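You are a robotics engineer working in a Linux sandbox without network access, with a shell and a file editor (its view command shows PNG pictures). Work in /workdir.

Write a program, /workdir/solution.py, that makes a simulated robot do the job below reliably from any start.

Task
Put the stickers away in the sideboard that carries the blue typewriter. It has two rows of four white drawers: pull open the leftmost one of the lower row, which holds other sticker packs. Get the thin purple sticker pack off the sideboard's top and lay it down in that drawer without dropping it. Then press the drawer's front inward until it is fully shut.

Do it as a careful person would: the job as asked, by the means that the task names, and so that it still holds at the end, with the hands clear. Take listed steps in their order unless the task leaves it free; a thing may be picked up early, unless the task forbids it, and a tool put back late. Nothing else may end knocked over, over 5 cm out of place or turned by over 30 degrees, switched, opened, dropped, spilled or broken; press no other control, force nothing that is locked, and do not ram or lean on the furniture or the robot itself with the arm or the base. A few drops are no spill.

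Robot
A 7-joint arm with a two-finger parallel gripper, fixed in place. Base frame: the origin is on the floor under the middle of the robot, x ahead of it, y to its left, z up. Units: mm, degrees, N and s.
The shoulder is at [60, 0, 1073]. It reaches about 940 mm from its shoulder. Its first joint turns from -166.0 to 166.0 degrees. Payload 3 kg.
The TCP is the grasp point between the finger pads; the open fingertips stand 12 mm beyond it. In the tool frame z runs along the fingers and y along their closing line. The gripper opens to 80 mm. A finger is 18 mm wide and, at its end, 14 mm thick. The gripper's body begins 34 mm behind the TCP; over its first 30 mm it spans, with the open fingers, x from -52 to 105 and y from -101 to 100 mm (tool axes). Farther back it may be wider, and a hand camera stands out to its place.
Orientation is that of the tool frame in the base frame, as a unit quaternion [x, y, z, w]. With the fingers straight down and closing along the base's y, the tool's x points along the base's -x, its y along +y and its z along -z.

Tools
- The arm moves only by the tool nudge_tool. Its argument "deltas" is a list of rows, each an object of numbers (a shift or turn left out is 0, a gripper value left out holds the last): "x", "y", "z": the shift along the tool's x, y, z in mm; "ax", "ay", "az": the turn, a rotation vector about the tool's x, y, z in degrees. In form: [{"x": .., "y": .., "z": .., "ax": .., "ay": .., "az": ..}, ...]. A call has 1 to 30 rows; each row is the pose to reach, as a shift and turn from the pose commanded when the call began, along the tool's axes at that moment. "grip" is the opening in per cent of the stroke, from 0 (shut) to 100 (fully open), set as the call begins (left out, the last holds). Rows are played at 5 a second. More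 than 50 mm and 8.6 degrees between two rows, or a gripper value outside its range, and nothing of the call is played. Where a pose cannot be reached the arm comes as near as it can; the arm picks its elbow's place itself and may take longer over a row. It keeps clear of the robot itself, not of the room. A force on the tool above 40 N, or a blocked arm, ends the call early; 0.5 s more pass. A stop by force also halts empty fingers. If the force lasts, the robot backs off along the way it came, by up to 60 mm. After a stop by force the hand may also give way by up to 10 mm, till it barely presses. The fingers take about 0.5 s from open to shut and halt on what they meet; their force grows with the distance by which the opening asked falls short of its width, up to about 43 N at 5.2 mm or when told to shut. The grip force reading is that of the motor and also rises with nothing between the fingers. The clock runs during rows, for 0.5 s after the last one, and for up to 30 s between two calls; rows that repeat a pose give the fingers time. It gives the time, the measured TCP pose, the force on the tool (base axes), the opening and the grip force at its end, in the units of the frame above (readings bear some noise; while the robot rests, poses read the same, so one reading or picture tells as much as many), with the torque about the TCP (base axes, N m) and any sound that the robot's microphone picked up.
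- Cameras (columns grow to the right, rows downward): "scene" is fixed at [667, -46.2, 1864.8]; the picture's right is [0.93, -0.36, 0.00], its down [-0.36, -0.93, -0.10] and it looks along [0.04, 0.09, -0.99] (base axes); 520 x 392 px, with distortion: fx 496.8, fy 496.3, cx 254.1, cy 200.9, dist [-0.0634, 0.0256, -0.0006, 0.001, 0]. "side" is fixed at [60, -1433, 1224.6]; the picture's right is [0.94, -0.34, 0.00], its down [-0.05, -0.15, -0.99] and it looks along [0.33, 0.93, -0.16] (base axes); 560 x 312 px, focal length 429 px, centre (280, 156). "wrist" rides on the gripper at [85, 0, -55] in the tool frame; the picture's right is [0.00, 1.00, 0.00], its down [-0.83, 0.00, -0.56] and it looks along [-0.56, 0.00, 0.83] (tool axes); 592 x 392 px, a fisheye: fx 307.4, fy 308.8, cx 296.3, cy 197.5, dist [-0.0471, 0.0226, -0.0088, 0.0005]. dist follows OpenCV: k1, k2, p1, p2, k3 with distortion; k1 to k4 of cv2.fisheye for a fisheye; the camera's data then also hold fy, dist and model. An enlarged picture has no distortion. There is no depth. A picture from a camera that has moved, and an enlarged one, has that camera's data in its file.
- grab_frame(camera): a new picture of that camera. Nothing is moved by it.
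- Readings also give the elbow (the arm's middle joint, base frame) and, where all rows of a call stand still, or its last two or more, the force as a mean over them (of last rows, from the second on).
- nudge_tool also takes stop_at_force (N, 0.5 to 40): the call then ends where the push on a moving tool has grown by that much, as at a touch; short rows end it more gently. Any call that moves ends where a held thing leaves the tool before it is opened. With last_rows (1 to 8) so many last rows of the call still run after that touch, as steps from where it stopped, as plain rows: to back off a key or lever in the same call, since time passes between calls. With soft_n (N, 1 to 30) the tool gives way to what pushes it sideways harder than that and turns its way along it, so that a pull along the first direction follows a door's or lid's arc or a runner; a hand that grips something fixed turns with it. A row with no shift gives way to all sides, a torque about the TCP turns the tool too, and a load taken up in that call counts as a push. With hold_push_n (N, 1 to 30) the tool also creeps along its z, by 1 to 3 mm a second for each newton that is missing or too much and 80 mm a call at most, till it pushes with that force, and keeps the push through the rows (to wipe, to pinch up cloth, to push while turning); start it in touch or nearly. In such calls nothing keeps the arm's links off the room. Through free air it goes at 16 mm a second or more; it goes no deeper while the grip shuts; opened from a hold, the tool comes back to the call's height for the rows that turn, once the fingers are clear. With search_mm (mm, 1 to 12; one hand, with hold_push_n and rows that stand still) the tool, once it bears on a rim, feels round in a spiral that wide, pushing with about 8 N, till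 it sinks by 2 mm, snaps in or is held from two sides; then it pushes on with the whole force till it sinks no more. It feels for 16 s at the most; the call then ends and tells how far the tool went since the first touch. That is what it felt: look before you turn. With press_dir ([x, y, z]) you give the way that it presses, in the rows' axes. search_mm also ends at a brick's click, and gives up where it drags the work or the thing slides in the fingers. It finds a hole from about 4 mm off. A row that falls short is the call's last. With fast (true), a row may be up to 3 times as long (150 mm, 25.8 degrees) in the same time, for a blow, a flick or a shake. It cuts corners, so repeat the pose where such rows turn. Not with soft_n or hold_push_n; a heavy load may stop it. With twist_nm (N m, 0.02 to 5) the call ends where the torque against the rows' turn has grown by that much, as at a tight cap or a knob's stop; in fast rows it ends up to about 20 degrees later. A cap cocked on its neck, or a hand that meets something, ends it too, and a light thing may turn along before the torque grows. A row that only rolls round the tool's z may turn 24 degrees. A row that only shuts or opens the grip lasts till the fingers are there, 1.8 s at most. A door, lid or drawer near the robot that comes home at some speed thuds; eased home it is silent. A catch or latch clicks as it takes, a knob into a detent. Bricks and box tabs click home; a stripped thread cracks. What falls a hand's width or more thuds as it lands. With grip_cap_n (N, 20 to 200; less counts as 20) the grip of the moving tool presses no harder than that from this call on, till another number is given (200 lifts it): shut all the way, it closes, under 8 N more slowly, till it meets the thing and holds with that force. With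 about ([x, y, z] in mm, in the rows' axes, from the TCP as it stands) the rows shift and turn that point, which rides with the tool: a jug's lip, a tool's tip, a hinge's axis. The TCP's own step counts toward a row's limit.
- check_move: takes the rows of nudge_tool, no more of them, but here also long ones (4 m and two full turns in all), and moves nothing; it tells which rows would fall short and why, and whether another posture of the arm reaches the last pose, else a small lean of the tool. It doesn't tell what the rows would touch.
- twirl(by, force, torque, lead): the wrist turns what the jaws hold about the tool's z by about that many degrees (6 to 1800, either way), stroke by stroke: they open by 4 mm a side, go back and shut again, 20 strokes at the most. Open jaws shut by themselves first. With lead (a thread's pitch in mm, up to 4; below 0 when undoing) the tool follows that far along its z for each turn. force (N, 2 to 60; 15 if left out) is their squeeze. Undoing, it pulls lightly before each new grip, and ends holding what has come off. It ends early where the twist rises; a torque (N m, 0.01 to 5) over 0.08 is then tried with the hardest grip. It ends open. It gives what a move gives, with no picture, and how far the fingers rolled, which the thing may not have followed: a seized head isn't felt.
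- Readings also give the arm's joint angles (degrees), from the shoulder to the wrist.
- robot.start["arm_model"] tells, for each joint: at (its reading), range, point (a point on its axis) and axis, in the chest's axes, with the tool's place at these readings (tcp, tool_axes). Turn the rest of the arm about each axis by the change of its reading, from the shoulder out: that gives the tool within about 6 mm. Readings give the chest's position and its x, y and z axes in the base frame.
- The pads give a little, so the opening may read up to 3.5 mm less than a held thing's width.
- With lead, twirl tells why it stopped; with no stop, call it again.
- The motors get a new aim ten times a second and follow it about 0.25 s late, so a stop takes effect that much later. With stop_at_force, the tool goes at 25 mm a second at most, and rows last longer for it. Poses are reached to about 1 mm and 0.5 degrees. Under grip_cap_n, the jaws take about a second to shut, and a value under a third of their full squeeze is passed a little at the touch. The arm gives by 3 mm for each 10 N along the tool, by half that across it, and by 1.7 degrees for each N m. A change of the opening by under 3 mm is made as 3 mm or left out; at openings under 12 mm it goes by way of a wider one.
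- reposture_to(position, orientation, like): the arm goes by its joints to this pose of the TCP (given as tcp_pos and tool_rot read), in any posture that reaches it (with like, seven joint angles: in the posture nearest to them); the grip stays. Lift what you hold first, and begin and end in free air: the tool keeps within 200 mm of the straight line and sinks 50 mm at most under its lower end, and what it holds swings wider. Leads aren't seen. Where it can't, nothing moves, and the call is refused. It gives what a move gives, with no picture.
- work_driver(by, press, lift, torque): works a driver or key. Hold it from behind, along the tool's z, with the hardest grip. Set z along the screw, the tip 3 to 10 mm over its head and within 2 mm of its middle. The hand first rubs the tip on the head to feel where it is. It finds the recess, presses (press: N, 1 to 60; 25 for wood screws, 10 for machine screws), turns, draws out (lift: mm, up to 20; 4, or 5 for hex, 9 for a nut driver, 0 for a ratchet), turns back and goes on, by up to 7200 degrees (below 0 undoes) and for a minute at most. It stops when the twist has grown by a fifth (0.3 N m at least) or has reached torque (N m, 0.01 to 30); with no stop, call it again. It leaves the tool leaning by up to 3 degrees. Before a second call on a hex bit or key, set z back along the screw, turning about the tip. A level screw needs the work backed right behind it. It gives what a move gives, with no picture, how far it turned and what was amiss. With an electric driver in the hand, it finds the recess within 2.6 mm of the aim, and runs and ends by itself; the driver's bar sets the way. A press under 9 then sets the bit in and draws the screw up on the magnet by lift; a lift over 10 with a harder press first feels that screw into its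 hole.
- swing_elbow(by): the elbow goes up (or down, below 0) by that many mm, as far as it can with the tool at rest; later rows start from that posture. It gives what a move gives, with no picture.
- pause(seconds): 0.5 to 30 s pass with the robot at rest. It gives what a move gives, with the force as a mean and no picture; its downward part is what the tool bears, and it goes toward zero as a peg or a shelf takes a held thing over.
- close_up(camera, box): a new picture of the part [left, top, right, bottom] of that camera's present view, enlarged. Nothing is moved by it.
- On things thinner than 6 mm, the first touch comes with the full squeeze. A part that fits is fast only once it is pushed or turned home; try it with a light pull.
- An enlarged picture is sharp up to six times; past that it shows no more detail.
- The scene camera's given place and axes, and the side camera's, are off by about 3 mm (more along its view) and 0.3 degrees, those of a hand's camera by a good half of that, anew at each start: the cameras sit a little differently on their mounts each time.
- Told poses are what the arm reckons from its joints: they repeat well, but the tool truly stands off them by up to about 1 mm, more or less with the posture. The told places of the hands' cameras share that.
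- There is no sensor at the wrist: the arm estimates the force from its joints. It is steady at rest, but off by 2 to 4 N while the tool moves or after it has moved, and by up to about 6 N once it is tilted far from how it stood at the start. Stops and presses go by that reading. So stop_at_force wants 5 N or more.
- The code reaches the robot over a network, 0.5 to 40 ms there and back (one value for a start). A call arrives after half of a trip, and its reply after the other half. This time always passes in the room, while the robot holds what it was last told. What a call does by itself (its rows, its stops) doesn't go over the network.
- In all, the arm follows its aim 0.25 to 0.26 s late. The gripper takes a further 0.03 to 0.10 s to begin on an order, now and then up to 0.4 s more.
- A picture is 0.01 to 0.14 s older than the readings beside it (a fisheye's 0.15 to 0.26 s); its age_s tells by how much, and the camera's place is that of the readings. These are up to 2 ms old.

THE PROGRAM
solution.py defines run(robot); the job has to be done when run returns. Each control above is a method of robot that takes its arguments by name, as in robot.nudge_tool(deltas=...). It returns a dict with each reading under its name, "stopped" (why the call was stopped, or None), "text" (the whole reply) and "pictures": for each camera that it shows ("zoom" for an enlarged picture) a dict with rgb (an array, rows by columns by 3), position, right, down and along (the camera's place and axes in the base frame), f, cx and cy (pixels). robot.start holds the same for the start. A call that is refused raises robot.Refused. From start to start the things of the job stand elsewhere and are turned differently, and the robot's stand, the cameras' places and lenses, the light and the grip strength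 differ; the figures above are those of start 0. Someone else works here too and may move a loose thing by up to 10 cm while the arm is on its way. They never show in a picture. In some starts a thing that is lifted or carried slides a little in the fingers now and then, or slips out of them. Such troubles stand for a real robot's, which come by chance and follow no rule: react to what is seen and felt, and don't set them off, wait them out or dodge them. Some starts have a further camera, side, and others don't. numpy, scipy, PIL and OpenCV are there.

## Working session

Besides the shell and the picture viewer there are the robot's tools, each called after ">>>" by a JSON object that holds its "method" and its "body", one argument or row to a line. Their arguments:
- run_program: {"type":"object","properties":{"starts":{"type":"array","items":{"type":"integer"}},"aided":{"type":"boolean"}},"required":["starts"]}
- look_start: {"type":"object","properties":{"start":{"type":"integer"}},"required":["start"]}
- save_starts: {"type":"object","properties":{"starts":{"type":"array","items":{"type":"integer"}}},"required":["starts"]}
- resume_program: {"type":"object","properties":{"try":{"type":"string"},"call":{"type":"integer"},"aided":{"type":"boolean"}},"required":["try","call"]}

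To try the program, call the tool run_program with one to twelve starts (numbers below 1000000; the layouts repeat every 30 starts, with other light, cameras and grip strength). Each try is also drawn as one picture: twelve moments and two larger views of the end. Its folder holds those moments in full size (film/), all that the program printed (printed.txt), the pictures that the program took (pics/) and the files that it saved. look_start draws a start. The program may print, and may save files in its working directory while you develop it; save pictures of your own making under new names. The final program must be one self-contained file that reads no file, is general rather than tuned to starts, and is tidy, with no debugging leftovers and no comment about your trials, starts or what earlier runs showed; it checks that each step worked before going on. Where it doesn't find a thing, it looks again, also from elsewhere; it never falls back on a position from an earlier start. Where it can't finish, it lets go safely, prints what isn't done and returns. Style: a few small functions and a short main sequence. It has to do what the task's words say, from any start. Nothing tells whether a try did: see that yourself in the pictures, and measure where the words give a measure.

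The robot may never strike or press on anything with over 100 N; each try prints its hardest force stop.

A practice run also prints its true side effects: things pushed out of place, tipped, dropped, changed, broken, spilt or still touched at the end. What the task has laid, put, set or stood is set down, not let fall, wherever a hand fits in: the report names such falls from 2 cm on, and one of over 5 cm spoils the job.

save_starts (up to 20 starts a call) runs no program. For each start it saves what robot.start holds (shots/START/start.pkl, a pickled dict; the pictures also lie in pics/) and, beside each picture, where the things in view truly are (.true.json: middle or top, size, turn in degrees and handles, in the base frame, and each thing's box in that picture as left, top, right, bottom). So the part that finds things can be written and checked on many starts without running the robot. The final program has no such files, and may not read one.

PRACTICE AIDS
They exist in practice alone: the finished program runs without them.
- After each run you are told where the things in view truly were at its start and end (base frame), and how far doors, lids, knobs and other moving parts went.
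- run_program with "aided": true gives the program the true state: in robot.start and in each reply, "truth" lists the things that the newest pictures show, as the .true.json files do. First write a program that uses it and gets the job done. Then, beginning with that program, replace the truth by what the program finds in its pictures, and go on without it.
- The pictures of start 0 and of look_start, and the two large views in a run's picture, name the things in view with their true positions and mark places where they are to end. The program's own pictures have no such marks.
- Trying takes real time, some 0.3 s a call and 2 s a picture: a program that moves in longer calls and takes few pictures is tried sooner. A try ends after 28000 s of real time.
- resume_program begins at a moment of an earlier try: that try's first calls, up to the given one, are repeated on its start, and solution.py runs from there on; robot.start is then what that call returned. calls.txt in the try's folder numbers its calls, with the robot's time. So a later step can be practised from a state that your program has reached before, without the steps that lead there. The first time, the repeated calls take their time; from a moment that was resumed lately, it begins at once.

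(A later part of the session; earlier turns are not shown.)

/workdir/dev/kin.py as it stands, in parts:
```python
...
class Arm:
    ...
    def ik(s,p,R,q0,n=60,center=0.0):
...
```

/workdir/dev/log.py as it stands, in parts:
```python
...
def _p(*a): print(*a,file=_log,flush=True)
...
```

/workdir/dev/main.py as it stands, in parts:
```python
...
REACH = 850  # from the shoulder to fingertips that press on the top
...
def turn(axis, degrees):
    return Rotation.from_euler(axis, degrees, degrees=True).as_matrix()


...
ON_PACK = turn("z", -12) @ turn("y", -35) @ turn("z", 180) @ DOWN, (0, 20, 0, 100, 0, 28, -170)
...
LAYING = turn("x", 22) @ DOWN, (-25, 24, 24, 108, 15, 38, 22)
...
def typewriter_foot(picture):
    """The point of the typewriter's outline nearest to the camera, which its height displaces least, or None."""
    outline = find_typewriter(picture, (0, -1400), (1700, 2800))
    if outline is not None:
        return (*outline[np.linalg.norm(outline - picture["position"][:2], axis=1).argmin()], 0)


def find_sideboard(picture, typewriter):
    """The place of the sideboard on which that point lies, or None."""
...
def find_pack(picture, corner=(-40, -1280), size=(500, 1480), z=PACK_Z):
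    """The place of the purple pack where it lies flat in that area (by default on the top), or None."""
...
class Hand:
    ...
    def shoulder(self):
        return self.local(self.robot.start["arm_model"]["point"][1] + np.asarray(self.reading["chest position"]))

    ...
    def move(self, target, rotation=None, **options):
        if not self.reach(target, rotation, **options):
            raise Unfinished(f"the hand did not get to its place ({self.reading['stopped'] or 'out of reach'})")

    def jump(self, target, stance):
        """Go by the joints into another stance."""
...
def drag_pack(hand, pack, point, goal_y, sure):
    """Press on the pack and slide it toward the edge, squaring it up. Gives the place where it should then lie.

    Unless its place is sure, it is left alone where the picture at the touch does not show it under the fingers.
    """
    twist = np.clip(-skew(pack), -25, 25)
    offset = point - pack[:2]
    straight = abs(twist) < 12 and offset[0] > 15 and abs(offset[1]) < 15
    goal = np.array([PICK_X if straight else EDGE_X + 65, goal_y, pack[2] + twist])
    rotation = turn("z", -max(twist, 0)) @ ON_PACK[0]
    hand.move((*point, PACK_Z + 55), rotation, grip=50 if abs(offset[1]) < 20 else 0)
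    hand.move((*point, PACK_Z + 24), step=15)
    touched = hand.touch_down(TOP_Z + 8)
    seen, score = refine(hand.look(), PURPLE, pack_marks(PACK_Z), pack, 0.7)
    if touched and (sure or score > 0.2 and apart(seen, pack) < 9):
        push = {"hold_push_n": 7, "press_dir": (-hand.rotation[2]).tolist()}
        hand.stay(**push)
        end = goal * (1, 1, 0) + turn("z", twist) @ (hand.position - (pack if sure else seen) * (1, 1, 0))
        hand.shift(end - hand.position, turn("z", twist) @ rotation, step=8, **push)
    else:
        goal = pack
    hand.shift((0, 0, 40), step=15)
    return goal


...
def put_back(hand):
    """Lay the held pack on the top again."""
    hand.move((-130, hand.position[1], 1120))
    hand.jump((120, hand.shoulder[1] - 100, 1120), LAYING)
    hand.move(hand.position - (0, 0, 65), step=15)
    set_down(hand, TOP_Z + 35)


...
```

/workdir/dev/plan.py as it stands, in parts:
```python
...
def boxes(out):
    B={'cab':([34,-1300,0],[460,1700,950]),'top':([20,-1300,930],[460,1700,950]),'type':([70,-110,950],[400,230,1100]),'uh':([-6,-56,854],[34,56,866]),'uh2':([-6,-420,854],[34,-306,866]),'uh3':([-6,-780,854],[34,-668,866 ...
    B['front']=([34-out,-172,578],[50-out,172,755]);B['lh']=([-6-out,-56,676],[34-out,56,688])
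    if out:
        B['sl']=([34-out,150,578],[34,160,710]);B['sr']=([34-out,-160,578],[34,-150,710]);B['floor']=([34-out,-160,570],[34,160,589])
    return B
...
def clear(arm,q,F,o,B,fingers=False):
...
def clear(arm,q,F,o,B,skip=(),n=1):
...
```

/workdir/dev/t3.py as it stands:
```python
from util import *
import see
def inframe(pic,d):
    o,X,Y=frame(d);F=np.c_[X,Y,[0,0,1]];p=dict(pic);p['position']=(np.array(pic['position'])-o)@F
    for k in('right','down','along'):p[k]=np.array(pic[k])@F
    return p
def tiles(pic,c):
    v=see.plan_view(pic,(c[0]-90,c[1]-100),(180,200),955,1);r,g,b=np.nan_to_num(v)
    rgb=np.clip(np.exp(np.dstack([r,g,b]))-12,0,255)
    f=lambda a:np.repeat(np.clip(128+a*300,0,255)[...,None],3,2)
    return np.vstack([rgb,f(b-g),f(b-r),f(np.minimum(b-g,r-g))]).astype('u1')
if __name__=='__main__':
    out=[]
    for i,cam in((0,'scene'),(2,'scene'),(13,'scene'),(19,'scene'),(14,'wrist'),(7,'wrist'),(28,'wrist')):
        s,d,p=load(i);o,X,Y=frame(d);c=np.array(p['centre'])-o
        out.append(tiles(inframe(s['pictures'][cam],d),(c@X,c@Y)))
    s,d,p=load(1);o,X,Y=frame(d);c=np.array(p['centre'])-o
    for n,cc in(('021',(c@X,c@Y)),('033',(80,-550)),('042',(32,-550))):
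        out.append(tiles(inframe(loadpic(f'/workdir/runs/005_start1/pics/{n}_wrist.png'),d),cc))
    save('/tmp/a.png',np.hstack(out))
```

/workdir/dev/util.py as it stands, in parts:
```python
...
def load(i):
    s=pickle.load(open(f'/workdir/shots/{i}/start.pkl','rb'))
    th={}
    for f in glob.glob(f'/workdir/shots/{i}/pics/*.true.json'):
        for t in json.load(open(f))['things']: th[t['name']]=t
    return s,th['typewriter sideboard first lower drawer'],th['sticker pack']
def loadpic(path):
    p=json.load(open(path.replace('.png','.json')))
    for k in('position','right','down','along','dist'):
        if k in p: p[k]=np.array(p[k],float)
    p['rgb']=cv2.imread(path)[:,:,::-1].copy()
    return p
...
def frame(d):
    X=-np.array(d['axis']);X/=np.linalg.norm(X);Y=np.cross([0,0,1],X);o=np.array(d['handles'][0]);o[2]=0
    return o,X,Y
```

```bash
cd /workdir; for d in runs/013_*; do echo "$d: $(cat $d/printed.txt) | $(grep -A1 'pack_in_drawer/look' $d/log.txt | grep find_pack | tr -s ' ' | tr '\n' ' ') | $(grep 'set_down/touch_down' $d/log.txt | tail -1 | cut -d'[' -f2 | cut -d']' -f1) | $(grep 'refine' $d/log.txt | tail -n +3 | awk '{print $NF}' | tr '\n' ' ')"; done; grep -n "stow_pack\|find_pack\|refine\|press_point" runs/013_start23/log.txt | sed 's/stow_pack\///; s/slide_pack_to_edge\///' | cut -c1-150 | head -80
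```

```text
runs/013_start14:  |  = find_pack None  = find_pack [-76.3 62. 89. ]  | -78.   45.7 655.4 | 0.34 
runs/013_start15:  |  = find_pack [-78.3 62.5 88.6]  | -78.   44.8 652.5 | 0.35 
runs/013_start16:  |  = find_pack [-78.9 61.5 87.5]  | -77.8  45.6 651.9 | 0.35 
runs/013_start17:  |  = find_pack [-78.5 65.1 91.2]  | -78.   44.8 652.7 | 0.36 
runs/013_start18:  |  = find_pack [-73.9 61.5 88.3]  | -77.1  44.6 653.8 | 0.36 
runs/013_start20:  |  = find_pack [-81.5 64.5 89.7]  | -77.7  45.3 654.4 | 0.38 
runs/013_start21:  |  = find_pack [-79.7 68. 89.3]  | -78.8  45.9 653.7 | 0.35 
runs/013_start22:  |  = find_pack [-79.9 63.5 88.3]  | -77.1  45.9 652.7 | 0.36 
runs/013_start23:  |  = find_pack [-77.8 61.5 87.2]  | -77.3  44.4 652.4 | 0.57 0.34 
runs/013_start25:  |  = find_pack [-79.2 63.5 88.2]  | -78.   45.4 653.5 | 0.35 
runs/013_start26:  |  = find_pack [-78.4 62. 88.6]  | -77.   45.1 652.5 | 0.36 
runs/013_start28:  |  = find_pack [-73. 63.5 89.7]  | -78.7  44.9 661.2 | 0.37 
3:     refine [705.5 369.   -0.1] 0.58
8:     refine [0.2 3.1 0.1] 0.46
25:20 look scene
26:   = find_pack [ 148.8 -466.7  355.2]
27:21 jump t 41.6 [   0.4 -492.6 1130.5] F [-0.   0.7 -0.7] w 79.9 0.1 [-12, 3, 2, 120, -3, 23, -176] 
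28:22 jump/stay t 42.8 [   0.4 -492.2 1130.5] F [-0.   0.6 -0.7] w 79.9 0.1 [-12, 3, 2, 120, -3, 23, -176] 
29:23 locate_pack t 44.1 [  69.  -467.2 1114.2] F [ 0.  -2.6 -0.4] w 79.9 0.0 [-10, 14, 2, 106, -7, 25, -170] 
30:24 locate_pack/look wrist
31:   = find_pack [ 156.4 -463.2  355. ]
32:   = press_point [ 178.4 -463.2]
33:25 drag_pack t 45.9 [ 179.4 -462.8 1010.8] F [ 0.2 -0.8  0.6] w 39.7 0.0 [-5, 41, -2, 80, -13, 25, -159] 
34:26 drag_pack t 47.5 [ 178.2 -463.9  978.6] F [ 0.  -1.  -0.3] w 39.7 0.0 [-5, 43, -2, 81, -13, 22, -158] 
35:27 drag_pack/touch_down t 49.4 [ 178.3 -463.7  964.9] F [-1.  -0.1  1. ] w 39.7 0.1 [-5, 44, -2, 81, -14, 21, -157] stopped in row 7: the force on 
36:28 drag_pack/touch_down t 50.6 [ 178.2 -463.6  964.9] F [-1.  -0.   0.8] w 39.7 0.0 [-5, 44, -2, 81, -14, 21, -157] stopped in row 3: the force on 
37:29 drag_pack/look wrist
38:30 drag_pack t 52.1 [ 177.8 -464.1 1004.9] F [-0.7  0.9 -0.1] w 39.7 0.0 [-6, 41, -1, 81, -14, 24, -158] 
39:31 locate_pack t 53.9 [  70.2 -463.3 1114.8] F [ 1.  -0.8  1.1] w 79.9 0.0 [-13, 14, 6, 106, -9, 25, -168] 
40:32 locate_pack/look wrist
41:   = find_pack [ 227.1 -505.6  354.6]
42:   = press_point [ 199.7 -498. ]
43:33 drag_pack t 55.9 [ 199.6 -497.6 1010.1] F [ 0.9 -1.8  0.9] w 39.7 0.1 [-8, 46, 0, 71, -11, 28, -162] 
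44:34 drag_pack t 57.4 [ 200.1 -498.1  979.4] F [ 0.2 -0.6  0.6] w 39.7 0.1 [-8, 48, 0, 72, -12, 26, -162] 
45:35 drag_pack/touch_down t 59.3 [ 200.4 -497.8  969.9] F [-0.4 -0.3  0.7] w 39.7 0.0 [-8, 49, 0, 72, -12, 25, -161] stopped in row 7: the force on t
46:36 drag_pack/touch_down t 60.5 [ 200.4 -497.8  969.9] F [-0.6 -0.5  0.5] w 39.7 0.1 [-8, 49, 0, 72, -12, 24, -161] stopped in row 3: the force on t
47:37 drag_pack/look wrist
48:     refine [ 227.5 -506.2  354.6] 0.57
49:38 drag_pack/stay t 61.7 [ 200.8 -497.8  969.8] F [-0.8 -0.7  6.8] w 39.7 0.1 [-8, 49, 0, 71, -12, 25, -161] 
50:39 drag_pack t 67.0 [  57.5 -586.4  969.8] F [1.7 2.  6.3] w 39.7 0.1 [-30, 29, 13, 109, -11, 8, -178] 
51:40 drag_pack t 68.5 [  57.1 -586.9 1005.9] F [ 0.6 -0.7 -1.2] w 39.7 0.2 [-33, 26, 16, 108, -9, 13, -179] 
52:41 locate_pack t 70.1 [  30.3 -592.2 1115.3] F [ 0.5 -0.9 -1.2] w 79.9 0.0 [-40, 14, 23, 109, -2, 24, -186] 
53:42 locate_pack/look wrist
54:   = find_pack [  86.  -592.   359.7]
55:   = press_point [ 108. -592.]
56:43 drag_pack t 71.9 [ 107.5 -592.2 1009. ] F [-0.1 -1.1  0.6] w 39.7 0.1 [-30, 33, 16, 95, -14, 19, -176] 
57:44 drag_pack t 73.4 [ 107.5 -592.6  979. ] F [0.5 0.3 1.3] w 39.7 0.1 [-28, 36, 13, 95, -13, 15, -176] 
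58:45 drag_pack/touch_down t 75.1 [ 107.7 -592.4  970. ] F [ 0.  -0.6  2.7] w 39.7 0.1 [-28, 37, 13, 95, -13, 15, -176] stopped in row 6: the force on
59:46 drag_pack/touch_down t 76.1 [ 107.8 -592.3  970. ] F [-0.4 -0.4  1.9] w 39.7 0.1 [-28, 37, 13, 95, -14, 15, -176] stopped in row 3: the force on
60:47 drag_pack/look wrist
61:     refine [  86.  -591.5  359.3] 0.34
62:48 drag_pack/stay t 77.3 [ 107.9 -592.2  969.9] F [-0.8 -0.1  5.4] w 39.7 0.4 [-28, 37, 13, 95, -14, 14, -176] 
63:49 drag_pack t 79.6 [  53.8 -592.8  969.7] F [ 2.5 -1.3  7.4] w 39.7 0.1 [-34, 29, 16, 109, -13, 9, -178] 
64:50 drag_pack t 81.2 [  52.9 -593.1 1005.8] F [ 0.7 -1.2 -1.4] w 39.7 0.0 [-36, 26, 19, 108, -12, 13, -179] 
65:51 locate_pack t 82.9 [ -24.9 -592.9 1114.6] F [ 0.6 -0.3  0. ] w 79.9 0.1 [-50, 5, 30, 120, 6, 21, -193] 
66:52 locate_pack/look wrist
67:   = find_pack [  31.  -593.5  360.4]
68:53 pick_pack/jump t 87.0 [ -70.4 -593.3 1019.8] F [ 0.7 -0.6  0.3] w 79.9 0.0 [-57, 10, 29, 136, 146, 57, -76] 
69:54 pick_pack/jump/stay t 88.1 [ -70.4 -593.4 1019.9] F [ 0.7 -0.6  0.4] w 79.9 0.1 [-57, 10, 29, 136, 146, 57, -76] 
70:55 pick_pack/look wrist
71:   = find_pack [  29.5 -592.5  360.3]
72:56 pick_pack t 89.5 [ -44.9 -593.3  952.7] F [-0.3 -1.1  0.8] w 31.9 0.1 [-57, 24, 30, 130, 146, 60, -85] 
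73:57 pick_pack t 91.7 [   3.3 -593.5  953.6] F [-2.7 -1.   0.4] w 31.9 0.0 [-53, 30, 29, 121, 148, 55, -86] 
74:58 pick_pack/stay t 93.0 [   3.3 -593.5  953.6] F [-2.7 -0.8  0.4] w 5.1 36.5 [-53, 30, 29, 121, 148, 55, -86] 
75:59 pick_pack t 94.5 [   3.2 -593.4  972.7] F [-0.3 -1.7 -1.7] w 5.1 36.2 [-53, 27, 30, 121, 148, 54, -84] 
76:60 pick_pack t 96.5 [-110.3 -593.7 1010.6] F [ 0.7 -1.5  0.3] w 5.1 35.8 [-59, 6, 28, 143, 144, 62, -75] 
77:61 lay_pack/jump t 100.2 [-129.9   45.3  959.6] F [ 0.4 -0.1  0.6] w 5.1 36.4 [15, 23, 23, 111, 16, 36, 24] 
78:62 lay_pack/jump/stay t 101.3 [-129.7   44.8  960. ] F [ 0.3 -0.1  0.8] w 5.1 36.3 [15, 23, 23, 111, 16, 36, 23] 
79:63 lay_pack/<genexpr> t 105.6 [-108.7   45.3  879.9] F [-1.  -0.1  1.3] w 5.1 36.4 [16, 34, 21, 107, 14, 29, 21] 
80:64 lay_pack/<genexpr> t 111.3 [-107.6   45.2  760.4] F [-1.6  1.3  2.6] w 5.1 36.3 [18, 49, 20, 103, 13, 20, 18] 
81:65 lay_pack/<genexpr> t 114.5 [-77.9  45.2 711.6] F [-0.6 -0.3  1.7] w 5.1 35.8 [18, 58, 18, 93, 12, 21, 16] 
82:66 lay_pack/set_down/touch_down t 119.6 [-77.4  45.2 652.5] F [0.3 0.2 1.7] w 5.1 35.5 [19, 67, 18, 86, 11, 19, 15] stopped in row 23: the force on
83:67 lay_pack/set_down/touch_down t 120.7 [-77.3  44.4 652.4] F [0.5 0.1 2.3] w 5.1 35.8 [19, 67, 18, 86, 11, 18, 14] stopped in row 3: the force on 
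84:68 lay_pack/set_down/stay t 121.8 [-77.3  44.4 652.4] F [0.6 0.2 1.1] w 20.0 0.1 [19, 67, 18, 86, 11, 18, 14] 
85:69 lay_pack/set_down t 123.1 [-77.6  38.7 652.5] F [0.3 1.5 0.9] w 40.0 0.0 [18, 66, 18, 87, 11, 18, 14] 
86:70 lay_pack/set_down t 125.0 [-78.2  20.6 644.4] F [-1.   1.9  0.7] w 40.0 0.1 [16, 67, 19, 89, 11, 17, 12] 
87:71 lay_pack/set_down t 127.2 [-78.1   8.9 624.1] F [0.6 1.4 1.6] w 40.0 0.0 [15, 69, 19, 88, 11, 16, 10] 
88:72 lay_pack/set_down t 128.7 [-78.5  -3.1 624.1] F [0.2 2.8 0.4] w 40.0 0.0 [14, 68, 19, 90, 11, 15, 9] 
89:73 lay_pack/set_down t 130.4 [-78.2  24.8 666.3] F [-1.  -0.2 -0.9] w 40.0 0.1 [17, 64, 19, 91, 12, 18, 13] 
90:74 lay_pack t 131.9 [-77.8  29.7 712.1] F [-0.1  0.7 -1.4] w 40.0 0.1 [17, 57, 19, 95, 12, 20, 15] 
91:75 lay_pack t 133.5 [-107.5   30.1  759.7] F [ 0.3  1.8 -1. ] w 40.0 0.1 [16, 48, 20, 105, 13, 19, 16] 
92:76 lay_pack t 135.8 [-108.5   30.4  880.2] F [-0.3 -0.7 -0.7] w 40.0 0.2 [14, 33, 22, 109, 15, 29, 19] 
93:77 lay_pack/pack_in_drawer t 137.1 [-130.9   -0.1  899.7] F [-2.2  1.2 -0.6] w 79.9 0.0 [10, 26, 24, 117, 18, 28, 16] 
94:78 lay_pack/pack_in_drawer/look wrist
95:   = find_pack [-77.8  61.5  87.2]
```

View /workdir/runs/013_start23/film.png

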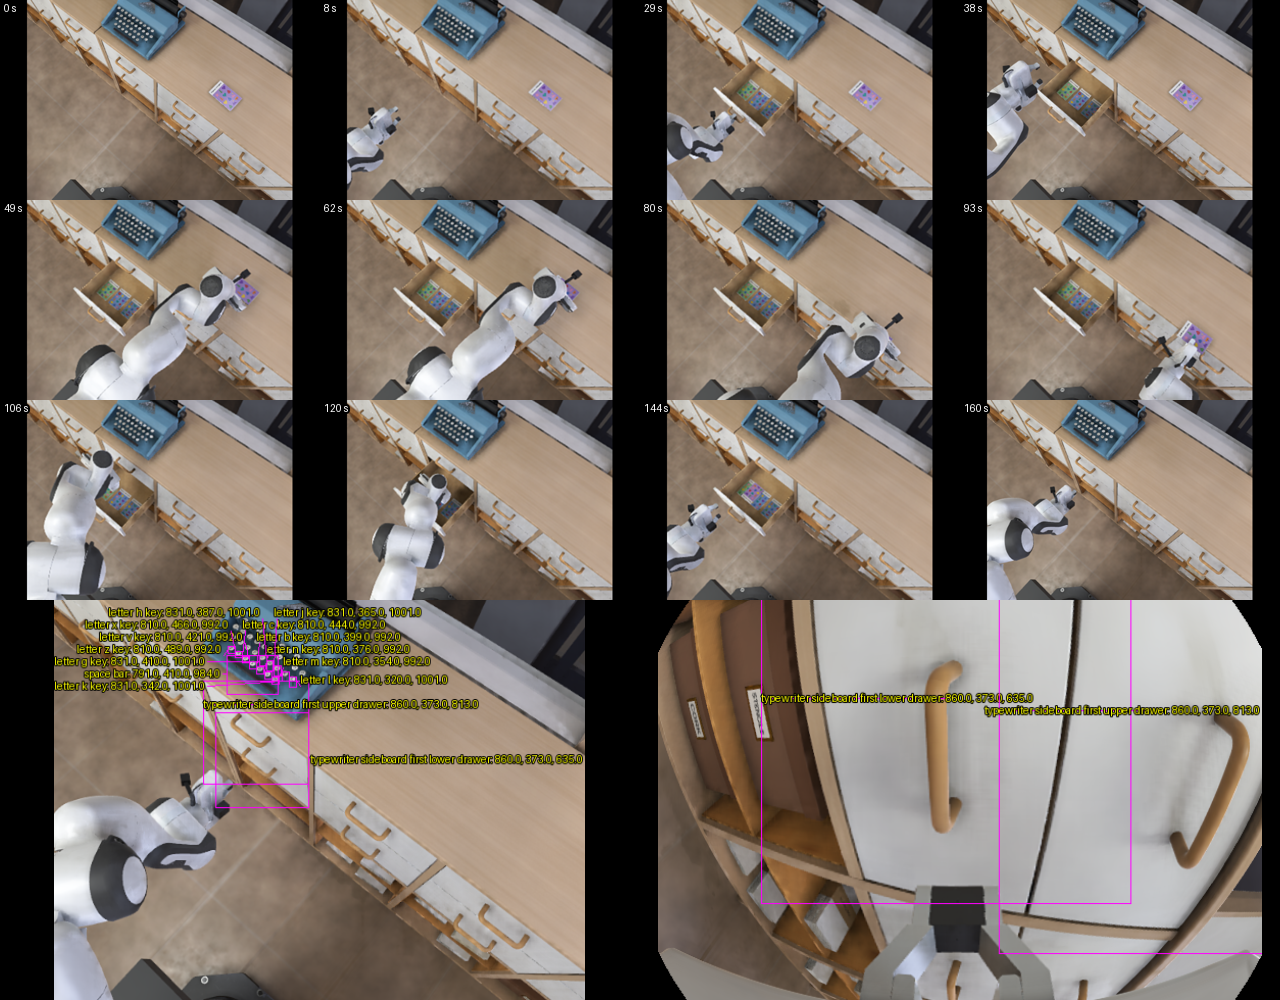

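```bash
cd /workdir/dev; cat kin.py; cat > t8.py <<'E'
from plan import *
import main as M
s,d,pk=load(10);o,X,Y=frame(d);F=np.c_[X,Y,[0,0,1]];arm=Arm(s);B=boxes(260)
sh=(np.array([60,0,1073])-o)@F
for tilt in (35,45,55,62):
  R=M.turn("z", -12) @ M.turn("y", -tilt) @ M.turn("z", 180) @ M.DOWN
  for y in(-250,-366,-560):
    row=[]
    for z in (1010,968):
        q=np.array([np.degrees(np.arctan2(*((o+F@[100,y,z])-[60,0,0])[1::-1])),20,0,100,0,28,-170.])
        last=None
        for x in range(100,330,5):
            q2,e=arm.ik(o+F@[x,y,z],F@R,q)
            if np.max(e)>1.0: break
            q=q2;last=x
        row.append((z,last,round(np.hypot(last-sh[0],y-sh[1])),q.round(),clear(arm,q,F,o,B)))
    print(tilt,y,*row)
E
python t8.py; cd ..; for d in runs/01[123]_*; do echo $d $(grep -A1 "locate_pack/look" $d/log.txt | grep find_pack | cut -d'[' -f2 | tr -s ' ' | tr '\n' ' '); done | awk 'NF>9'
```

```text
import numpy as np
from scipy.spatial.transform import Rotation as Rot
from scipy.optimize import least_squares
class Arm:
    def __init__(s,start):
        m=start['arm_model'];c=np.array(start['chest position'])
        s.at=np.array(m['at']);s.rng=np.array(m['range']);s.pt=np.array(m['point'])+c;s.ax=np.array(m['axis']);s.ax/=np.linalg.norm(s.ax,axis=1)[:,None]
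        s.tcp=np.array(m['tcp'])+c;s.R0=np.array(m['tool_axes']).T
    def fk(s,q):
        R=np.eye(3);t=np.zeros(3);P=[];A=[]
        Rs=Rot.from_rotvec(s.ax*np.radians(q-s.at)[:,None]).as_matrix()
        for i in range(7):
            P.append(R@s.pt[i]+t);A.append(R@s.ax[i])
            t=t+R@(s.pt[i]-Rs[i]@s.pt[i]);R=R@Rs[i]
        return R@s.tcp+t,R@s.R0,np.array(P),np.array(A)
    def ik(s,p,R,q0,n=60,center=0.0):
        q=np.array(q0,float)
        for it in range(n):
            pp,RR,P,A=s.fk(q)
            e=np.r_[(p-pp)/300,Rot.from_matrix(R@RR.T).as_rotvec()]
            J=np.vstack([np.cross(A,pp-P).T/300,A.T])
            Jp=J.T@np.linalg.inv(J@J.T+1e-3*np.eye(6))
            dq=np.degrees(Jp@e)
            if center and it<n-10:
                g=center*(np.maximum(0,30-(q-s.rng[:,0]))-np.maximum(0,30-(s.rng[:,1]-q)))
                N=np.eye(7)-np.linalg.pinv(J)@J
                dq+=N@g
            dq*=min(1,20/max(np.abs(dq).max(),1e-9))
            q=np.clip(q+dq,s.rng[:,0],s.rng[:,1])
            if np.abs(dq).max()<.01:break
        pp,RR,P,A=s.fk(q)
        err=np.linalg.norm(p-pp)+5*np.degrees(Rot.from_matrix(R@RR.T).magnitude())
        return q,err
    def margin(s,q): return np.minimum(q-s.rng[:,0],s.rng[:,1]-q).min()
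def axes(z,x):
    z=np.array(z,float);z/=np.linalg.norm(z);x=np.array(x,float);x-=z*(x@z);x/=np.linalg.norm(x)
    return np.c_[x,np.cross(z,x),z]
35 -250 (1010, 180, 903, array([  57.,   71.,  -11.,   27.,   -3.,   50., -155.]), (24, 'hand-type')) (968, 180, 903, array([  57.,   70.,   -8.,   34.,   -8.,   44., -153.]), (16, 'hand-cab'))
35 -366 (1010, 190, 906, array([  47.,   69.,   -4.,   30.,   -6.,   47., -163.]), (58, 'hand-cab')) (968, 190, 906, array([  47.,   69.,   -4.,   36.,   -7.,   41., -162.]), (16, 'hand-cab'))
35 -560 (1010, 170, 907, array([  32.,   67.,    2.,   34.,   -1.,   44., -180.]), (58, 'hand-cab')) (968, 170, 907, array([  32.,   68.,    2.,   38.,   -1.,   39., -180.]), (16, 'hand-cab'))
45 -250 (1010, 195, 918, array([  58.,   67.,  -12.,   39.,  -11.,   34., -148.]), (22, 'hand-type')) (968, 200, 923, array([  58.,   77.,  -17.,   27.,   -4.,   36., -150.]), (5, 'hand-cab'))
45 -366 (1010, 210, 926, array([  48.,   74.,   -8.,   27.,   -6.,   36., -161.]), (47, 'hand-cab')) (968, 210, 926, array([  48.,   76.,   -8.,   28.,   -7.,   32., -159.]), (5, 'hand-cab'))
45 -560 (1010, 190, 926, array([  32.,   70.,    2.,   34.,   -2.,   31., -179.]), (47, 'hand-cab')) (968, 190, 926, array([  32.,   73.,    2.,   34.,   -2.,   28., -179.]), (5, 'hand-cab'))
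55 -250 (1010, 210, 933, array([  60.,   72.,  -20.,   35.,  -12.,   24., -142.]), (20, 'hand-type')) (968, 210, 933, array([  60.,   78.,  -22.,   31.,  -11.,   23., -140.]), (-5, 'hand-cab'))
55 -366 (1010, 220, 936, array([  49.,   72.,  -12.,   35.,  -11.,   20., -154.]), (34, 'plate-top')) (968, 220, 936, array([  49.,   79.,  -14.,   29.,   -9.,   20., -153.]), (-5, 'hand-cab'))
55 -560 (1010, 200, 936, array([  32.,   71.,    1.,   38.,   -3.,   17., -179.]), (37, 'hand-cab')) (968, 200, 936, array([  32.,   76.,    1.,   33.,   -3.,   15., -179.]), (-5, 'hand-cab'))
62 -250 (1010, 215, 938, array([  62.,   75.,  -29.,   35.,  -11.,   17., -135.]), (13, 'plate-top')) (968, 215, 938, array([  62.,   83.,  -37.,   27.,   -2.,   18., -136.]), (-12, 'hand-cab'))
62 -366 (1010, 225, 941, array([  51.,   76.,  -20.,   33.,   -8.,   13., -149.]), (3, 'plate-top')) (968, 220, 936, array([  53.,   77.,  -24.,   37.,   -6.,    8., -147.]), (-12, 'hand-cab'))
62 -560 (1010, 205, 941, array([  33.,   75.,    1.,   34.,   -3.,    9., -178.]), (30, 'hand-cab')) (968, 200, 936, array([  32.,   77.,    1.,   36.,   -3.,    5., -178.]), (-12, 'hand-cab'))
runs/011_start10 151.5 -463.1 355. ] 197.7 -498.2 355. ] 86.5 -591. 360.4] 31. -593. 359.6]
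runs/011_start14 153.7 -225. 355.4] 32. -539. 359.8] 32. -539.5 360. ] 32. -539.5 360. ] 32. -539. 360.]
runs/011_start4 153.8 -216.5 355.4] 86. -633.5 360. ] 32.5 -637. 359.3]
runs/011_start8 160.6 -418.8 355.4] 113.6 -346.9 354.6] 31.5 -545.5 359.3]
runs/012_start14 154.8 -225.4 355.2] 154.4 -327. 355.4] 34. -541. 0.3] = find_pack None = find_pack None = find_pack None = find_pack None = find_pack None = find_pack None
runs/012_start27 54. -355. 355.] 96.7 -395.9 356.5] 31.5 -545.5 360. ]
runs/012_start3 157.2 -402.7 355. ] 114.8 -491.8 356.4] 31.5 -596. 0. ]
runs/012_start5 157. -465.7 355. ] 201.7 -429.4 355.6] 32.5 -591. 360.4]
runs/013_start17 155.3 -398.7 355.2] 105.7 -462.6 354.5] 32. -546. 359.7]
runs/013_start18 90.1 -347.1 355. ] 125.2 -422.3 354.3] 31. -542. 359.6]
runs/013_start23 156.4 -463.2 355. ] 227.1 -505.6 354.6] 86. -592. 359.7] 31. -593.5 360.4]
runs/013_start26 153.5 -447.1 355. ] 139.8 -385.3 355. ] 31.5 -493.5 360.4]
runs/013_start28 157.4 -444.9 355. ] 156.3 -347.6 355.6] 33.5 -597.5 360.7]
```

>>> {"method": "save_starts", "body": {
  "starts": [30,31,32,33,34,35,36,37,38,39,40,41,42,43,44,45,46,47,48,49]
}}

```text
shots/30: start.pkl, pics/000_scene.true.json, pics/000_wrist.true.json, pics/000_side.true.json
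shots/31: start.pkl, pics/000_scene.true.json, pics/000_wrist.true.json, pics/000_side.true.json
shots/32: start.pkl, pics/000_scene.true.json, pics/000_wrist.true.json, pics/000_side.true.json
shots/33: start.pkl, pics/000_scene.true.json, pics/000_wrist.true.json, pics/000_side.true.json
shots/34: start.pkl, pics/000_scene.true.json, pics/000_wrist.true.json, pics/000_side.true.json
shots/35: start.pkl, pics/000_scene.true.json, pics/000_wrist.true.json, pics/000_side.true.json
shots/36: start.pkl, pics/000_scene.true.json, pics/000_wrist.true.json, pics/000_side.true.json
shots/37: start.pkl, pics/000_scene.true.json, pics/000_wrist.true.json, pics/000_side.true.json
shots/38: start.pkl, pics/000_scene.true.json, pics/000_wrist.true.json, pics/000_side.true.json
shots/39: start.pkl, pics/000_scene.true.json, pics/000_wrist.true.json, pics/000_side.true.json
shots/40: start.pkl, pics/000_scene.true.json, pics/000_wrist.true.json, pics/000_side.true.json
shots/41: start.pkl, pics/000_scene.true.json, pics/000_wrist.true.json, pics/000_side.true.json
shots/42: start.pkl, pics/000_scene.true.json, pics/000_wrist.true.json, pics/000_side.true.json
shots/43: start.pkl, pics/000_scene.true.json, pics/000_wrist.true.json, pics/000_side.true.json
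shots/44: start.pkl, pics/000_scene.true.json, pics/000_wrist.true.json, pics/000_side.true.json
shots/45: start.pkl, pics/000_scene.true.json, pics/000_wrist.true.json, pics/000_side.true.json
shots/46: start.pkl, pics/000_scene.true.json, pics/000_wrist.true.json, pics/000_side.true.json
shots/47: start.pkl, pics/000_scene.true.json, pics/000_wrist.true.json, pics/000_side.true.json
shots/48: start.pkl, pics/000_scene.true.json, pics/000_wrist.true.json, pics/000_side.true.json
shots/49: start.pkl, pics/000_scene.true.json, pics/000_wrist.true.json, pics/000_side.true.json
```

```bash
cd /workdir/dev; cat t6.py
```

```text
from util import *
from t3 import inframe
import main as m,os,time
np.set_printoptions(precision=1,suppress=True,linewidth=160)
sc=[0];r0=m.refine
def rf(*a):
    r=r0(*a);sc[0]=max(sc[0],r[1]);return r
m.refine=rf
def err(place,d):
    o,X,Y=frame(d);e=np.r_[place[:2],0]-o
    return np.array([e@X,e@Y,place[2]-np.degrees(np.arctan2(X[1],X[0]))])
for i in sorted(map(int,os.listdir('/workdir/shots'))):
    s,d,p=load(i);o,X,Y=frame(d);c=np.array(p['centre'])-o;c=np.array([c@X,c@Y,-5]);r=[];t=time.time()
    for cam in('scene','wrist'):
        tw=m.typewriter_foot(s['pictures'][cam]);sc[0]=0
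        pl=None if tw is None else m.find_sideboard(s['pictures']['wrist'],tw);r+=[None if pl is None else err(pl,d),round(float(sc[0]),2)]
    sc[0]=0;pl=m.find_pack(inframe(s['pictures']['scene'],d))
    print(i,*r,None if pl is None else (pl-c+180)%360-180,round(float(sc[0]),2),round(time.time()-t,1))
s,d,p=load(1)
for n in('005','007','013','090'): print(n,m.best_place(inframe(loadpic(f'/workdir/runs/005_start1/pics/{n}_wrist.png'),d),m.WOOD,m.handle_marks(0,682),m.around(np.zeros(3),range(-270,9),[0],[0])))
print(s['arm_model']['point'][1])
```

>>> {"method": "save_starts", "body": {
  "starts": [50,51,52,53,54,55,56,57,58,59,60,61,62,63,64,65,66,67,68,69]
}}

```text
shots/50: start.pkl, pics/000_scene.true.json, pics/000_wrist.true.json, pics/000_side.true.json
shots/51: start.pkl, pics/000_scene.true.json, pics/000_wrist.true.json, pics/000_side.true.json
shots/52: start.pkl, pics/000_scene.true.json, pics/000_wrist.true.json, pics/000_side.true.json
shots/53: start.pkl, pics/000_scene.true.json, pics/000_wrist.true.json, pics/000_side.true.json
shots/54: start.pkl, pics/000_scene.true.json, pics/000_wrist.true.json, pics/000_side.true.json
shots/55: start.pkl, pics/000_scene.true.json, pics/000_wrist.true.json, pics/000_side.true.json
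shots/56: start.pkl, pics/000_scene.true.json, pics/000_wrist.true.json, pics/000_side.true.json
shots/57: start.pkl, pics/000_scene.true.json, pics/000_wrist.true.json, pics/000_side.true.json
shots/58: start.pkl, pics/000_scene.true.json, pics/000_wrist.true.json, pics/000_side.true.json
shots/59: start.pkl, pics/000_scene.true.json, pics/000_wrist.true.json, pics/000_side.true.json
shots/60: start.pkl, pics/000_scene.true.json, pics/000_wrist.true.json, pics/000_side.true.json
shots/61: start.pkl, pics/000_scene.true.json, pics/000_wrist.true.json, pics/000_side.true.json
shots/62: start.pkl, pics/000_scene.true.json, pics/000_wrist.true.json, pics/000_side.true.json
shots/63: start.pkl, pics/000_scene.true.json, pics/000_wrist.true.json, pics/000_side.true.json
shots/64: start.pkl, pics/000_scene.true.json, pics/000_wrist.true.json, pics/000_side.true.json
shots/65: start.pkl, pics/000_scene.true.json, pics/000_wrist.true.json, pics/000_side.true.json
shots/66: start.pkl, pics/000_scene.true.json, pics/000_wrist.true.json, pics/000_side.true.json
shots/67: start.pkl, pics/000_scene.true.json, pics/000_wrist.true.json, pics/000_side.true.json
shots/68: start.pkl, pics/000_scene.true.json, pics/000_wrist.true.json, pics/000_side.true.json
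shots/69: start.pkl, pics/000_scene.true.json, pics/000_wrist.true.json, pics/000_side.true.json
```

>>> {"method": "save_starts", "body": {
  "starts": [70,71,72,73,74,75,76,77,78,79,80,81,82,83,84,85,86,87,88,89]
}}

```text
shots/70: start.pkl, pics/000_scene.true.json, pics/000_wrist.true.json, pics/000_side.true.json
shots/71: start.pkl, pics/000_scene.true.json, pics/000_wrist.true.json, pics/000_side.true.json
shots/72: start.pkl, pics/000_scene.true.json, pics/000_wrist.true.json, pics/000_side.true.json
shots/73: start.pkl, pics/000_scene.true.json, pics/000_wrist.true.json, pics/000_side.true.json
shots/74: start.pkl, pics/000_scene.true.json, pics/000_wrist.true.json, pics/000_side.true.json
shots/75: start.pkl, pics/000_scene.true.json, pics/000_wrist.true.json, pics/000_side.true.json
shots/76: start.pkl, pics/000_scene.true.json, pics/000_wrist.true.json, pics/000_side.true.json
shots/77: start.pkl, pics/000_scene.true.json, pics/000_wrist.true.json, pics/000_side.true.json
shots/78: start.pkl, pics/000_scene.true.json, pics/000_wrist.true.json, pics/000_side.true.json
shots/79: start.pkl, pics/000_scene.true.json, pics/000_wrist.true.json, pics/000_side.true.json
shots/80: start.pkl, pics/000_scene.true.json, pics/000_wrist.true.json, pics/000_side.true.json
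shots/81: start.pkl, pics/000_scene.true.json, pics/000_wrist.true.json, pics/000_side.true.json
shots/82: start.pkl, pics/000_scene.true.json, pics/000_wrist.true.json, pics/000_side.true.json
shots/83: start.pkl, pics/000_scene.true.json, pics/000_wrist.true.json, pics/000_side.true.json
shots/84: start.pkl, pics/000_scene.true.json, pics/000_wrist.true.json, pics/000_side.true.json
shots/85: start.pkl, pics/000_scene.true.json, pics/000_wrist.true.json, pics/000_side.true.json
shots/86: start.pkl, pics/000_scene.true.json, pics/000_wrist.true.json, pics/000_side.true.json
shots/87: start.pkl, pics/000_scene.true.json, pics/000_wrist.true.json, pics/000_side.true.json
shots/88: start.pkl, pics/000_scene.true.json, pics/000_wrist.true.json, pics/000_side.true.json
shots/89: start.pkl, pics/000_scene.true.json, pics/000_wrist.true.json, pics/000_side.true.json
```

```bash
cd /workdir/dev; nproc; cat > t9.py <<'E'
from util import *
from t3 import inframe
import main as m,os,time,sys
from multiprocessing import Pool
np.set_printoptions(precision=0,suppress=True,linewidth=160)
sc=[0];r0=m.refine
def rf(*a):
    r=r0(*a);sc[0]=max(sc[0],r[1]);return r
m.refine=rf
def err(place,d):
    o,X,Y=frame(d);e=np.r_[place[:2],0]-o
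    return np.array([e@X,e@Y,place[2]-np.degrees(np.arctan2(X[1],X[0]))])
def one(i):
    s,d,p=load(i);o,X,Y=frame(d);c=np.array(p['centre'])-o;c=np.array([c@X,c@Y,-5]);r=[i]
    for cam in('scene','wrist'):
        tw=m.typewriter_foot(s['pictures'][cam]);sc[0]=0
        pl=None if tw is None else m.find_sideboard(s['pictures']['wrist'],tw);r+=['noTW' if tw is None else None if pl is None else round(float(np.linalg.norm(err(pl,d)[:2]))),round(float(sc[0]),2)]
    for cam in('scene','wrist'):
        sc[0]=0;pl=m.find_pack(inframe(s['pictures'][cam],d))
        r+=['|',None if pl is None else round(float(np.linalg.norm((pl-c)[:2]))),round(float(sc[0]),2)]
    rgb=s['pictures']['wrist']['rgb'];r+=['| sat',round(float((rgb.min(2)>250).mean()),2),rgb[100:300,150:450].mean((0,1))]
    return r
if __name__=='__main__':
    ids=[i for i in sorted(map(int,os.listdir('/workdir/shots'))) if i>=int(sys.argv[1])]
    for r in Pool(4).imap(one,ids): print(*r)
E
OMP_NUM_THREADS=1 python t9.py 30
```

```text
2
30 4 0.51 4 0.51 | 4 0.53 | None 0.0 | sat 0.0 [162. 144. 135.]
31 2 0.46 2 0.46 | 7 0.52 | None 0.0 | sat 0.0 [174. 162. 151.]
32 2 0.48 2 0.48 | 4 0.52 | None 0.26 | sat 0.0 [169. 153. 140.]
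33 3 0.53 3 0.53 | None 0.28 | 5 0.31 | sat 0.0 [165. 148. 138.]
34 6 0.34 noTW 0.0 | 4 0.52 | 5 0.38 | sat 0.02 [148. 137. 134.]
35 7 0.47 7 0.47 | 2 0.35 | None 0.0 | sat 0.0 [188. 167. 148.]
36 4 0.42 4 0.42 | 6 0.55 | None 0.23 | sat 0.0 [94. 90. 84.]
37 3 0.41 3 0.41 | 2 0.37 | 7 0.39 | sat 0.0 [184. 167. 151.]
38 5 0.48 5 0.48 | 6 0.48 | 4 0.35 | sat 0.11 [197. 180. 166.]
39 4 0.52 4 0.52 | 3 0.47 | None 0.16 | sat 0.0 [134. 121. 112.]
40 6 0.35 7 0.35 | 1 0.53 | None 0.0 | sat 0.0 [151. 133. 113.]
41 4 0.52 4 0.52 | None 0.3 | None 0.13 | sat 0.0 [161. 155. 142.]
42 6 0.53 6 0.53 | 9 0.54 | None 0.0 | sat 0.02 [196. 176. 154.]
43 5 0.52 5 0.52 | 3 0.53 | None 0.0 | sat 0.0 [172. 157. 144.]
44 2 0.52 2 0.52 | 5 0.39 | 4 0.37 | sat 0.0 [175. 164. 153.]
45 3 0.5 3 0.5 | 5 0.55 | 8 0.36 | sat 0.0 [184. 167. 154.]
46 3 0.53 3 0.53 | 3 0.44 | None 0.0 | sat 0.0 [181. 161. 137.]
47 1 0.51 1 0.51 | 2 0.52 | 3 0.31 | sat 0.0 [147. 137. 127.]
48 4 0.52 4 0.52 | 9 0.56 | 5 0.37 | sat 0.07 [160. 148. 135.]
49 0 0.39 noTW 0.0 | 3 0.47 | 2 0.38 | sat 0.0 [148. 131. 121.]
50 1 0.57 2 0.57 | 3 0.48 | None 0.0 | sat 0.0 [172. 150. 127.]
51 5 0.48 5 0.48 | 2 0.31 | None 0.0 | sat 0.0 [174. 154. 142.]
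52 5 0.53 5 0.53 | 3 0.34 | 4 0.45 | sat 0.0 [166. 150. 138.]
53 1 0.54 1 0.54 | 3 0.39 | None 0.1 | sat 0.0 [152. 140. 128.]
54 3 0.46 3 0.46 | 3 0.54 | None 0.0 | sat 0.0 [131. 114. 103.]
55 6 0.5 6 0.5 | 5 0.35 | 9 0.38 | sat 0.0 [161. 146. 129.]
56 3 0.41 3 0.41 | 11 0.38 | None 0.29 | sat 0.0 [190. 181. 176.]
57 6 0.53 6 0.53 | 5 0.42 | None 0.08 | sat 0.0 [147. 133. 119.]
58 5 0.53 5 0.53 | 10 0.34 | None 0.0 | sat 0.0 [162. 147. 125.]
59 4 0.55 4 0.55 | 4 0.45 | None 0.0 | sat 0.0 [169. 149. 135.]
60 4 0.46 4 0.46 | 2 0.34 | 6 0.4 | sat 0.03 [202. 185. 175.]
61 4 0.52 4 0.52 | 7 0.4 | 7 0.36 | sat 0.0 [195. 170. 153.]
62 5 0.57 5 0.57 | 1 0.34 | None 0.15 | sat 0.0 [171. 145. 122.]
63 3 0.5 3 0.5 | 3 0.54 | 8 0.35 | sat 0.01 [190. 169. 152.]
64 1 0.35 1 0.35 | 5 0.48 | None 0.0 | sat 0.03 [186. 171. 159.]
65 3 0.46 3 0.46 | 5 0.4 | 0 0.31 | sat 0.0 [174. 164. 156.]
66 4 0.29 4 0.29 | 6 0.37 | 4 0.56 | sat 0.0 [166. 145. 126.]
67 1 0.51 1 0.51 | 3 0.35 | None 0.0 | sat 0.0 [157. 146. 136.]
68 4 0.52 3 0.52 | 1 0.36 | 6 0.32 | sat 0.0 [179. 148. 125.]
69 1 0.43 1 0.43 | 10 0.33 | None 0.28 | sat 0.0 [175. 168. 155.]
70 4 0.4 4 0.4 | 9 0.35 | None 0.23 | sat 0.01 [149. 139. 129.]
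71 6 0.53 6 0.53 | 8 0.35 | None 0.17 | sat 0.0 [178. 156. 138.]
72 3 0.53 3 0.53 | 7 0.52 | None 0.0 | sat 0.0 [151. 140. 131.]
73 4 0.51 4 0.51 | 2 0.56 | None 0.15 | sat 0.0 [160. 144. 130.]
74 2 0.52 2 0.52 | 10 0.49 | 6 0.39 | sat 0.01 [155. 149. 143.]
75 2 0.51 2 0.51 | 3 0.51 | None 0.13 | sat 0.0 [180. 168. 163.]
76 3 0.51 3 0.51 | 2 0.57 | None 0.0 | sat 0.0 [155. 143. 129.]
77 4 0.55 4 0.55 | 3 0.32 | None 0.0 | sat 0.0 [165. 135. 110.]
78 5 0.57 5 0.57 | 1 0.46 | None 0.0 | sat 0.11 [196. 174. 155.]
79 6 0.34 6 0.34 | 3 0.52 | None 0.0 | sat 0.0 [139. 117.  99.]
80 7 0.48 7 0.48 | 5 0.44 | 6 0.43 | sat 0.0 [170. 167. 159.]
81 6 0.52 6 0.52 | 6 0.45 | 3 0.34 | sat 0.0 [167. 154. 145.]
82 7 0.54 7 0.54 | 5 0.41 | None 0.0 | sat 0.0 [182. 152. 122.]
83 6 0.52 6 0.52 | 4 0.37 | None 0.0 | sat 0.0 [155. 137. 121.]
84 3 0.45 3 0.45 | 0 0.47 | None 0.0 | sat 0.0 [108.  98.  85.]
85 4 0.5 3 0.5 | 7 0.41 | 2 0.39 | sat 0.0 [162. 143. 131.]
86 5 0.52 5 0.52 | 1 0.33 | None 0.0 | sat 0.0 [137. 125. 120.]
87 5 0.6 5 0.6 | 2 0.4 | None 0.15 | sat 0.01 [198. 175. 148.]
88 4 0.49 4 0.49 | 11 0.36 | 9 0.36 | sat 0.0 [179. 158. 147.]
89 2 0.54 2 0.54 | 7 0.49 | 3 0.42 | sat 0.0 [166. 150. 130.]
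```

```bash
cd /workdir/dev; cat > t10.py <<'E'
from util import *
from t3 import inframe
import main as m,os,re,glob,sys
np.set_printoptions(precision=0,suppress=True,linewidth=160)
sc=[];r0=m.refine
def rf(*a):
    r=r0(*a);sc.append(round(float(r[1]),2));return r
m.refine=rf
def looks(run):
    names=[l.split()[1] for l in open(run+'/log.txt') if re.match(r'\d+ \S+ (wrist|scene)$',l.strip())]
    pics=sorted(f for f in glob.glob(run+'/pics/*.png') if '/000_' not in f)
    return list(zip(names,pics))
if __name__=='__main__':
  for run in sorted(glob.glob(sys.argv[1])):
    i=int(run.split('start')[1]);s,d,p=load(i%30);out=[]
    for n,f in looks(run):
        if 'locate_pack' in n:
            sc.clear();pl=m.find_pack(inframe(loadpic(f),d));out.append(f'{sorted(sc)[::-1][:2]}{len(sc)//4}')
    print(run[-11:],*out[:5])
E
python t10.py '/workdir/runs/01[123]_*'
```

```text
/011_start0 [0.71, 0.6]1 [0.71, 0.6]1
011_start10 [0.74, 0.6]1 [0.72, 0.57]1 [0.75, 0.6]1 [0.72, 0.59]1
011_start14 [0.74, 0.63]1 [0.74, 0.63]1 [0.74, 0.63]1 [0.74, 0.63]1 [0.74, 0.63]1
/011_start2 [0.75, 0.61]1 [0.75, 0.59]1
011_start24 [0.75, 0.63]1 [0.75, 0.63]1
011_start27
/011_start4 [0.7, 0.6]1 [0.7, 0.59]1 [0.7, 0.6]1
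/011_start8 [0.73, 0.61]1 [0.73, 0.62]1 [0.74, 0.62]1
012_start11 [0.71, 0.6]1 [0.71, 0.59]1
012_start12 [0.75, 0.62]1 [0.74, 0.61]1
012_start13 [0.72, 0.62]1 [0.72, 0.6]1
012_start14 [0.74, 0.64]1 [0.73, 0.62]1 [0.7, 0.59]1 []0 []0
012_start27 [0.76, 0.63]1 [0.74, 0.6]1 [0.74, 0.59]1
/012_start3 [0.73, 0.58]1 [0.71, 0.58]1 [0.71, 0.58]1
/012_start5 [0.73, 0.62]1 [0.71, 0.6]1 [0.71, 0.62]1
/012_start6 [0.73, 0.64]1 [0.72, 0.63]1
/012_start7 [0.61, 0.55]1 [0.61, 0.56]1
/012_start9 [0.71, 0.59]1 [0.68, 0.57]1
013_start14 [0.74, 0.64]1 [0.74, 0.63]1
013_start15 [0.72, 0.63]1 [0.72, 0.62]1
013_start16 [0.71, 0.59]1 [0.71, 0.59]1
013_start17 [0.7, 0.61]1 [0.71, 0.61]1 [0.71, 0.62]1
013_start18 [0.72, 0.6]1 [0.68, 0.57]1 [0.71, 0.59]1
013_start20 [0.75, 0.62]1 [0.75, 0.61]1
013_start21 [0.74, 0.6]1 [0.73, 0.59]1
013_start22 [0.73, 0.61]1 [0.71, 0.61]1
013_start23 [0.74, 0.61]1 [0.7, 0.57]1 [0.74, 0.6]1 [0.74, 0.62]1
013_start25 [0.72, 0.6]1 [0.72, 0.6]1
013_start26 [0.7, 0.6]1 [0.69, 0.59]1 [0.69, 0.59]1
013_start28 [0.76, 0.61]1 [0.73, 0.61]1 [0.73, 0.6]1
```

```bash
cd /workdir/dev; cp main.py main_013.py; python - <<'E'
s=open('main.py').read()
s=s.replace('''    rotation = turn("z", -max(twist, 0)) @ ON_PACK[0]
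''','''    lean = np.clip((np.linalg.norm(point - hand.shoulder[:2]) - REACH) / 6, 0, 7)  # a flatter hand reaches farther
    rotation = turn("z", -max(twist, 0)) @ ON_PACK[0] @ turn("y", lean)
''')
open('main.py','w').write(s)
from util import *
print(load(10)[0]['arm_model']['range'])
import main as M
print((M.ON_PACK[0]@M.turn('y',7))[:,2],M.ON_PACK[0][:,2])
E
cat > h1.py <<'E'

# harness: ask for the reach, and force one put_back
_sl=slide_pack_to_edge;_n=[0]
def _cm(hand,target,rot):
    w=np.r_[(target-hand.position)@hand.rotation,Rotation.from_matrix(hand.rotation.T@rot).as_rotvec(degrees=True)]
    return hand.robot.r.check_move(deltas=[dict(zip(("x","y","z","ax","ay","az"),w.tolist()))])['text'][:160].replace('\n',' ')
_lp=locate_pack
def locate_pack(hand,guess):
    r=_lp(hand,guess)
    if _n[0]==0:
        for lean in(0,7):
            for d in(900,910,920,930):
                _p('CM',lean,d,_cm(hand,np.array([hand.shoulder[0]+d,hand.shoulder[1],970]),ON_PACK[0]@turn('y',lean)))
    _n[0]+=1
    return r
_lay=lay_pack;_k=[0]
def lay_pack(hand):
    _k[0]+=1
    if _k[0]==1:
        hand.jump((-130, 45, 960), LAYING);hand.move((-108,30,880));put_back(hand);return False
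    return _lay(hand)
E
cat main.py log.py h1.py > ../solution.py
```

```text
[[-164.0, 164.0], [-99.0, 99.0], [-164.0, 164.0], [6.0, 174.0], [-164.0, 164.0], [-33.0, 179.0], [-209.0, 119.0]]
[ 0.6545085  -0.13912008 -0.74314483] [ 0.56104242 -0.11925325 -0.81915204]
```

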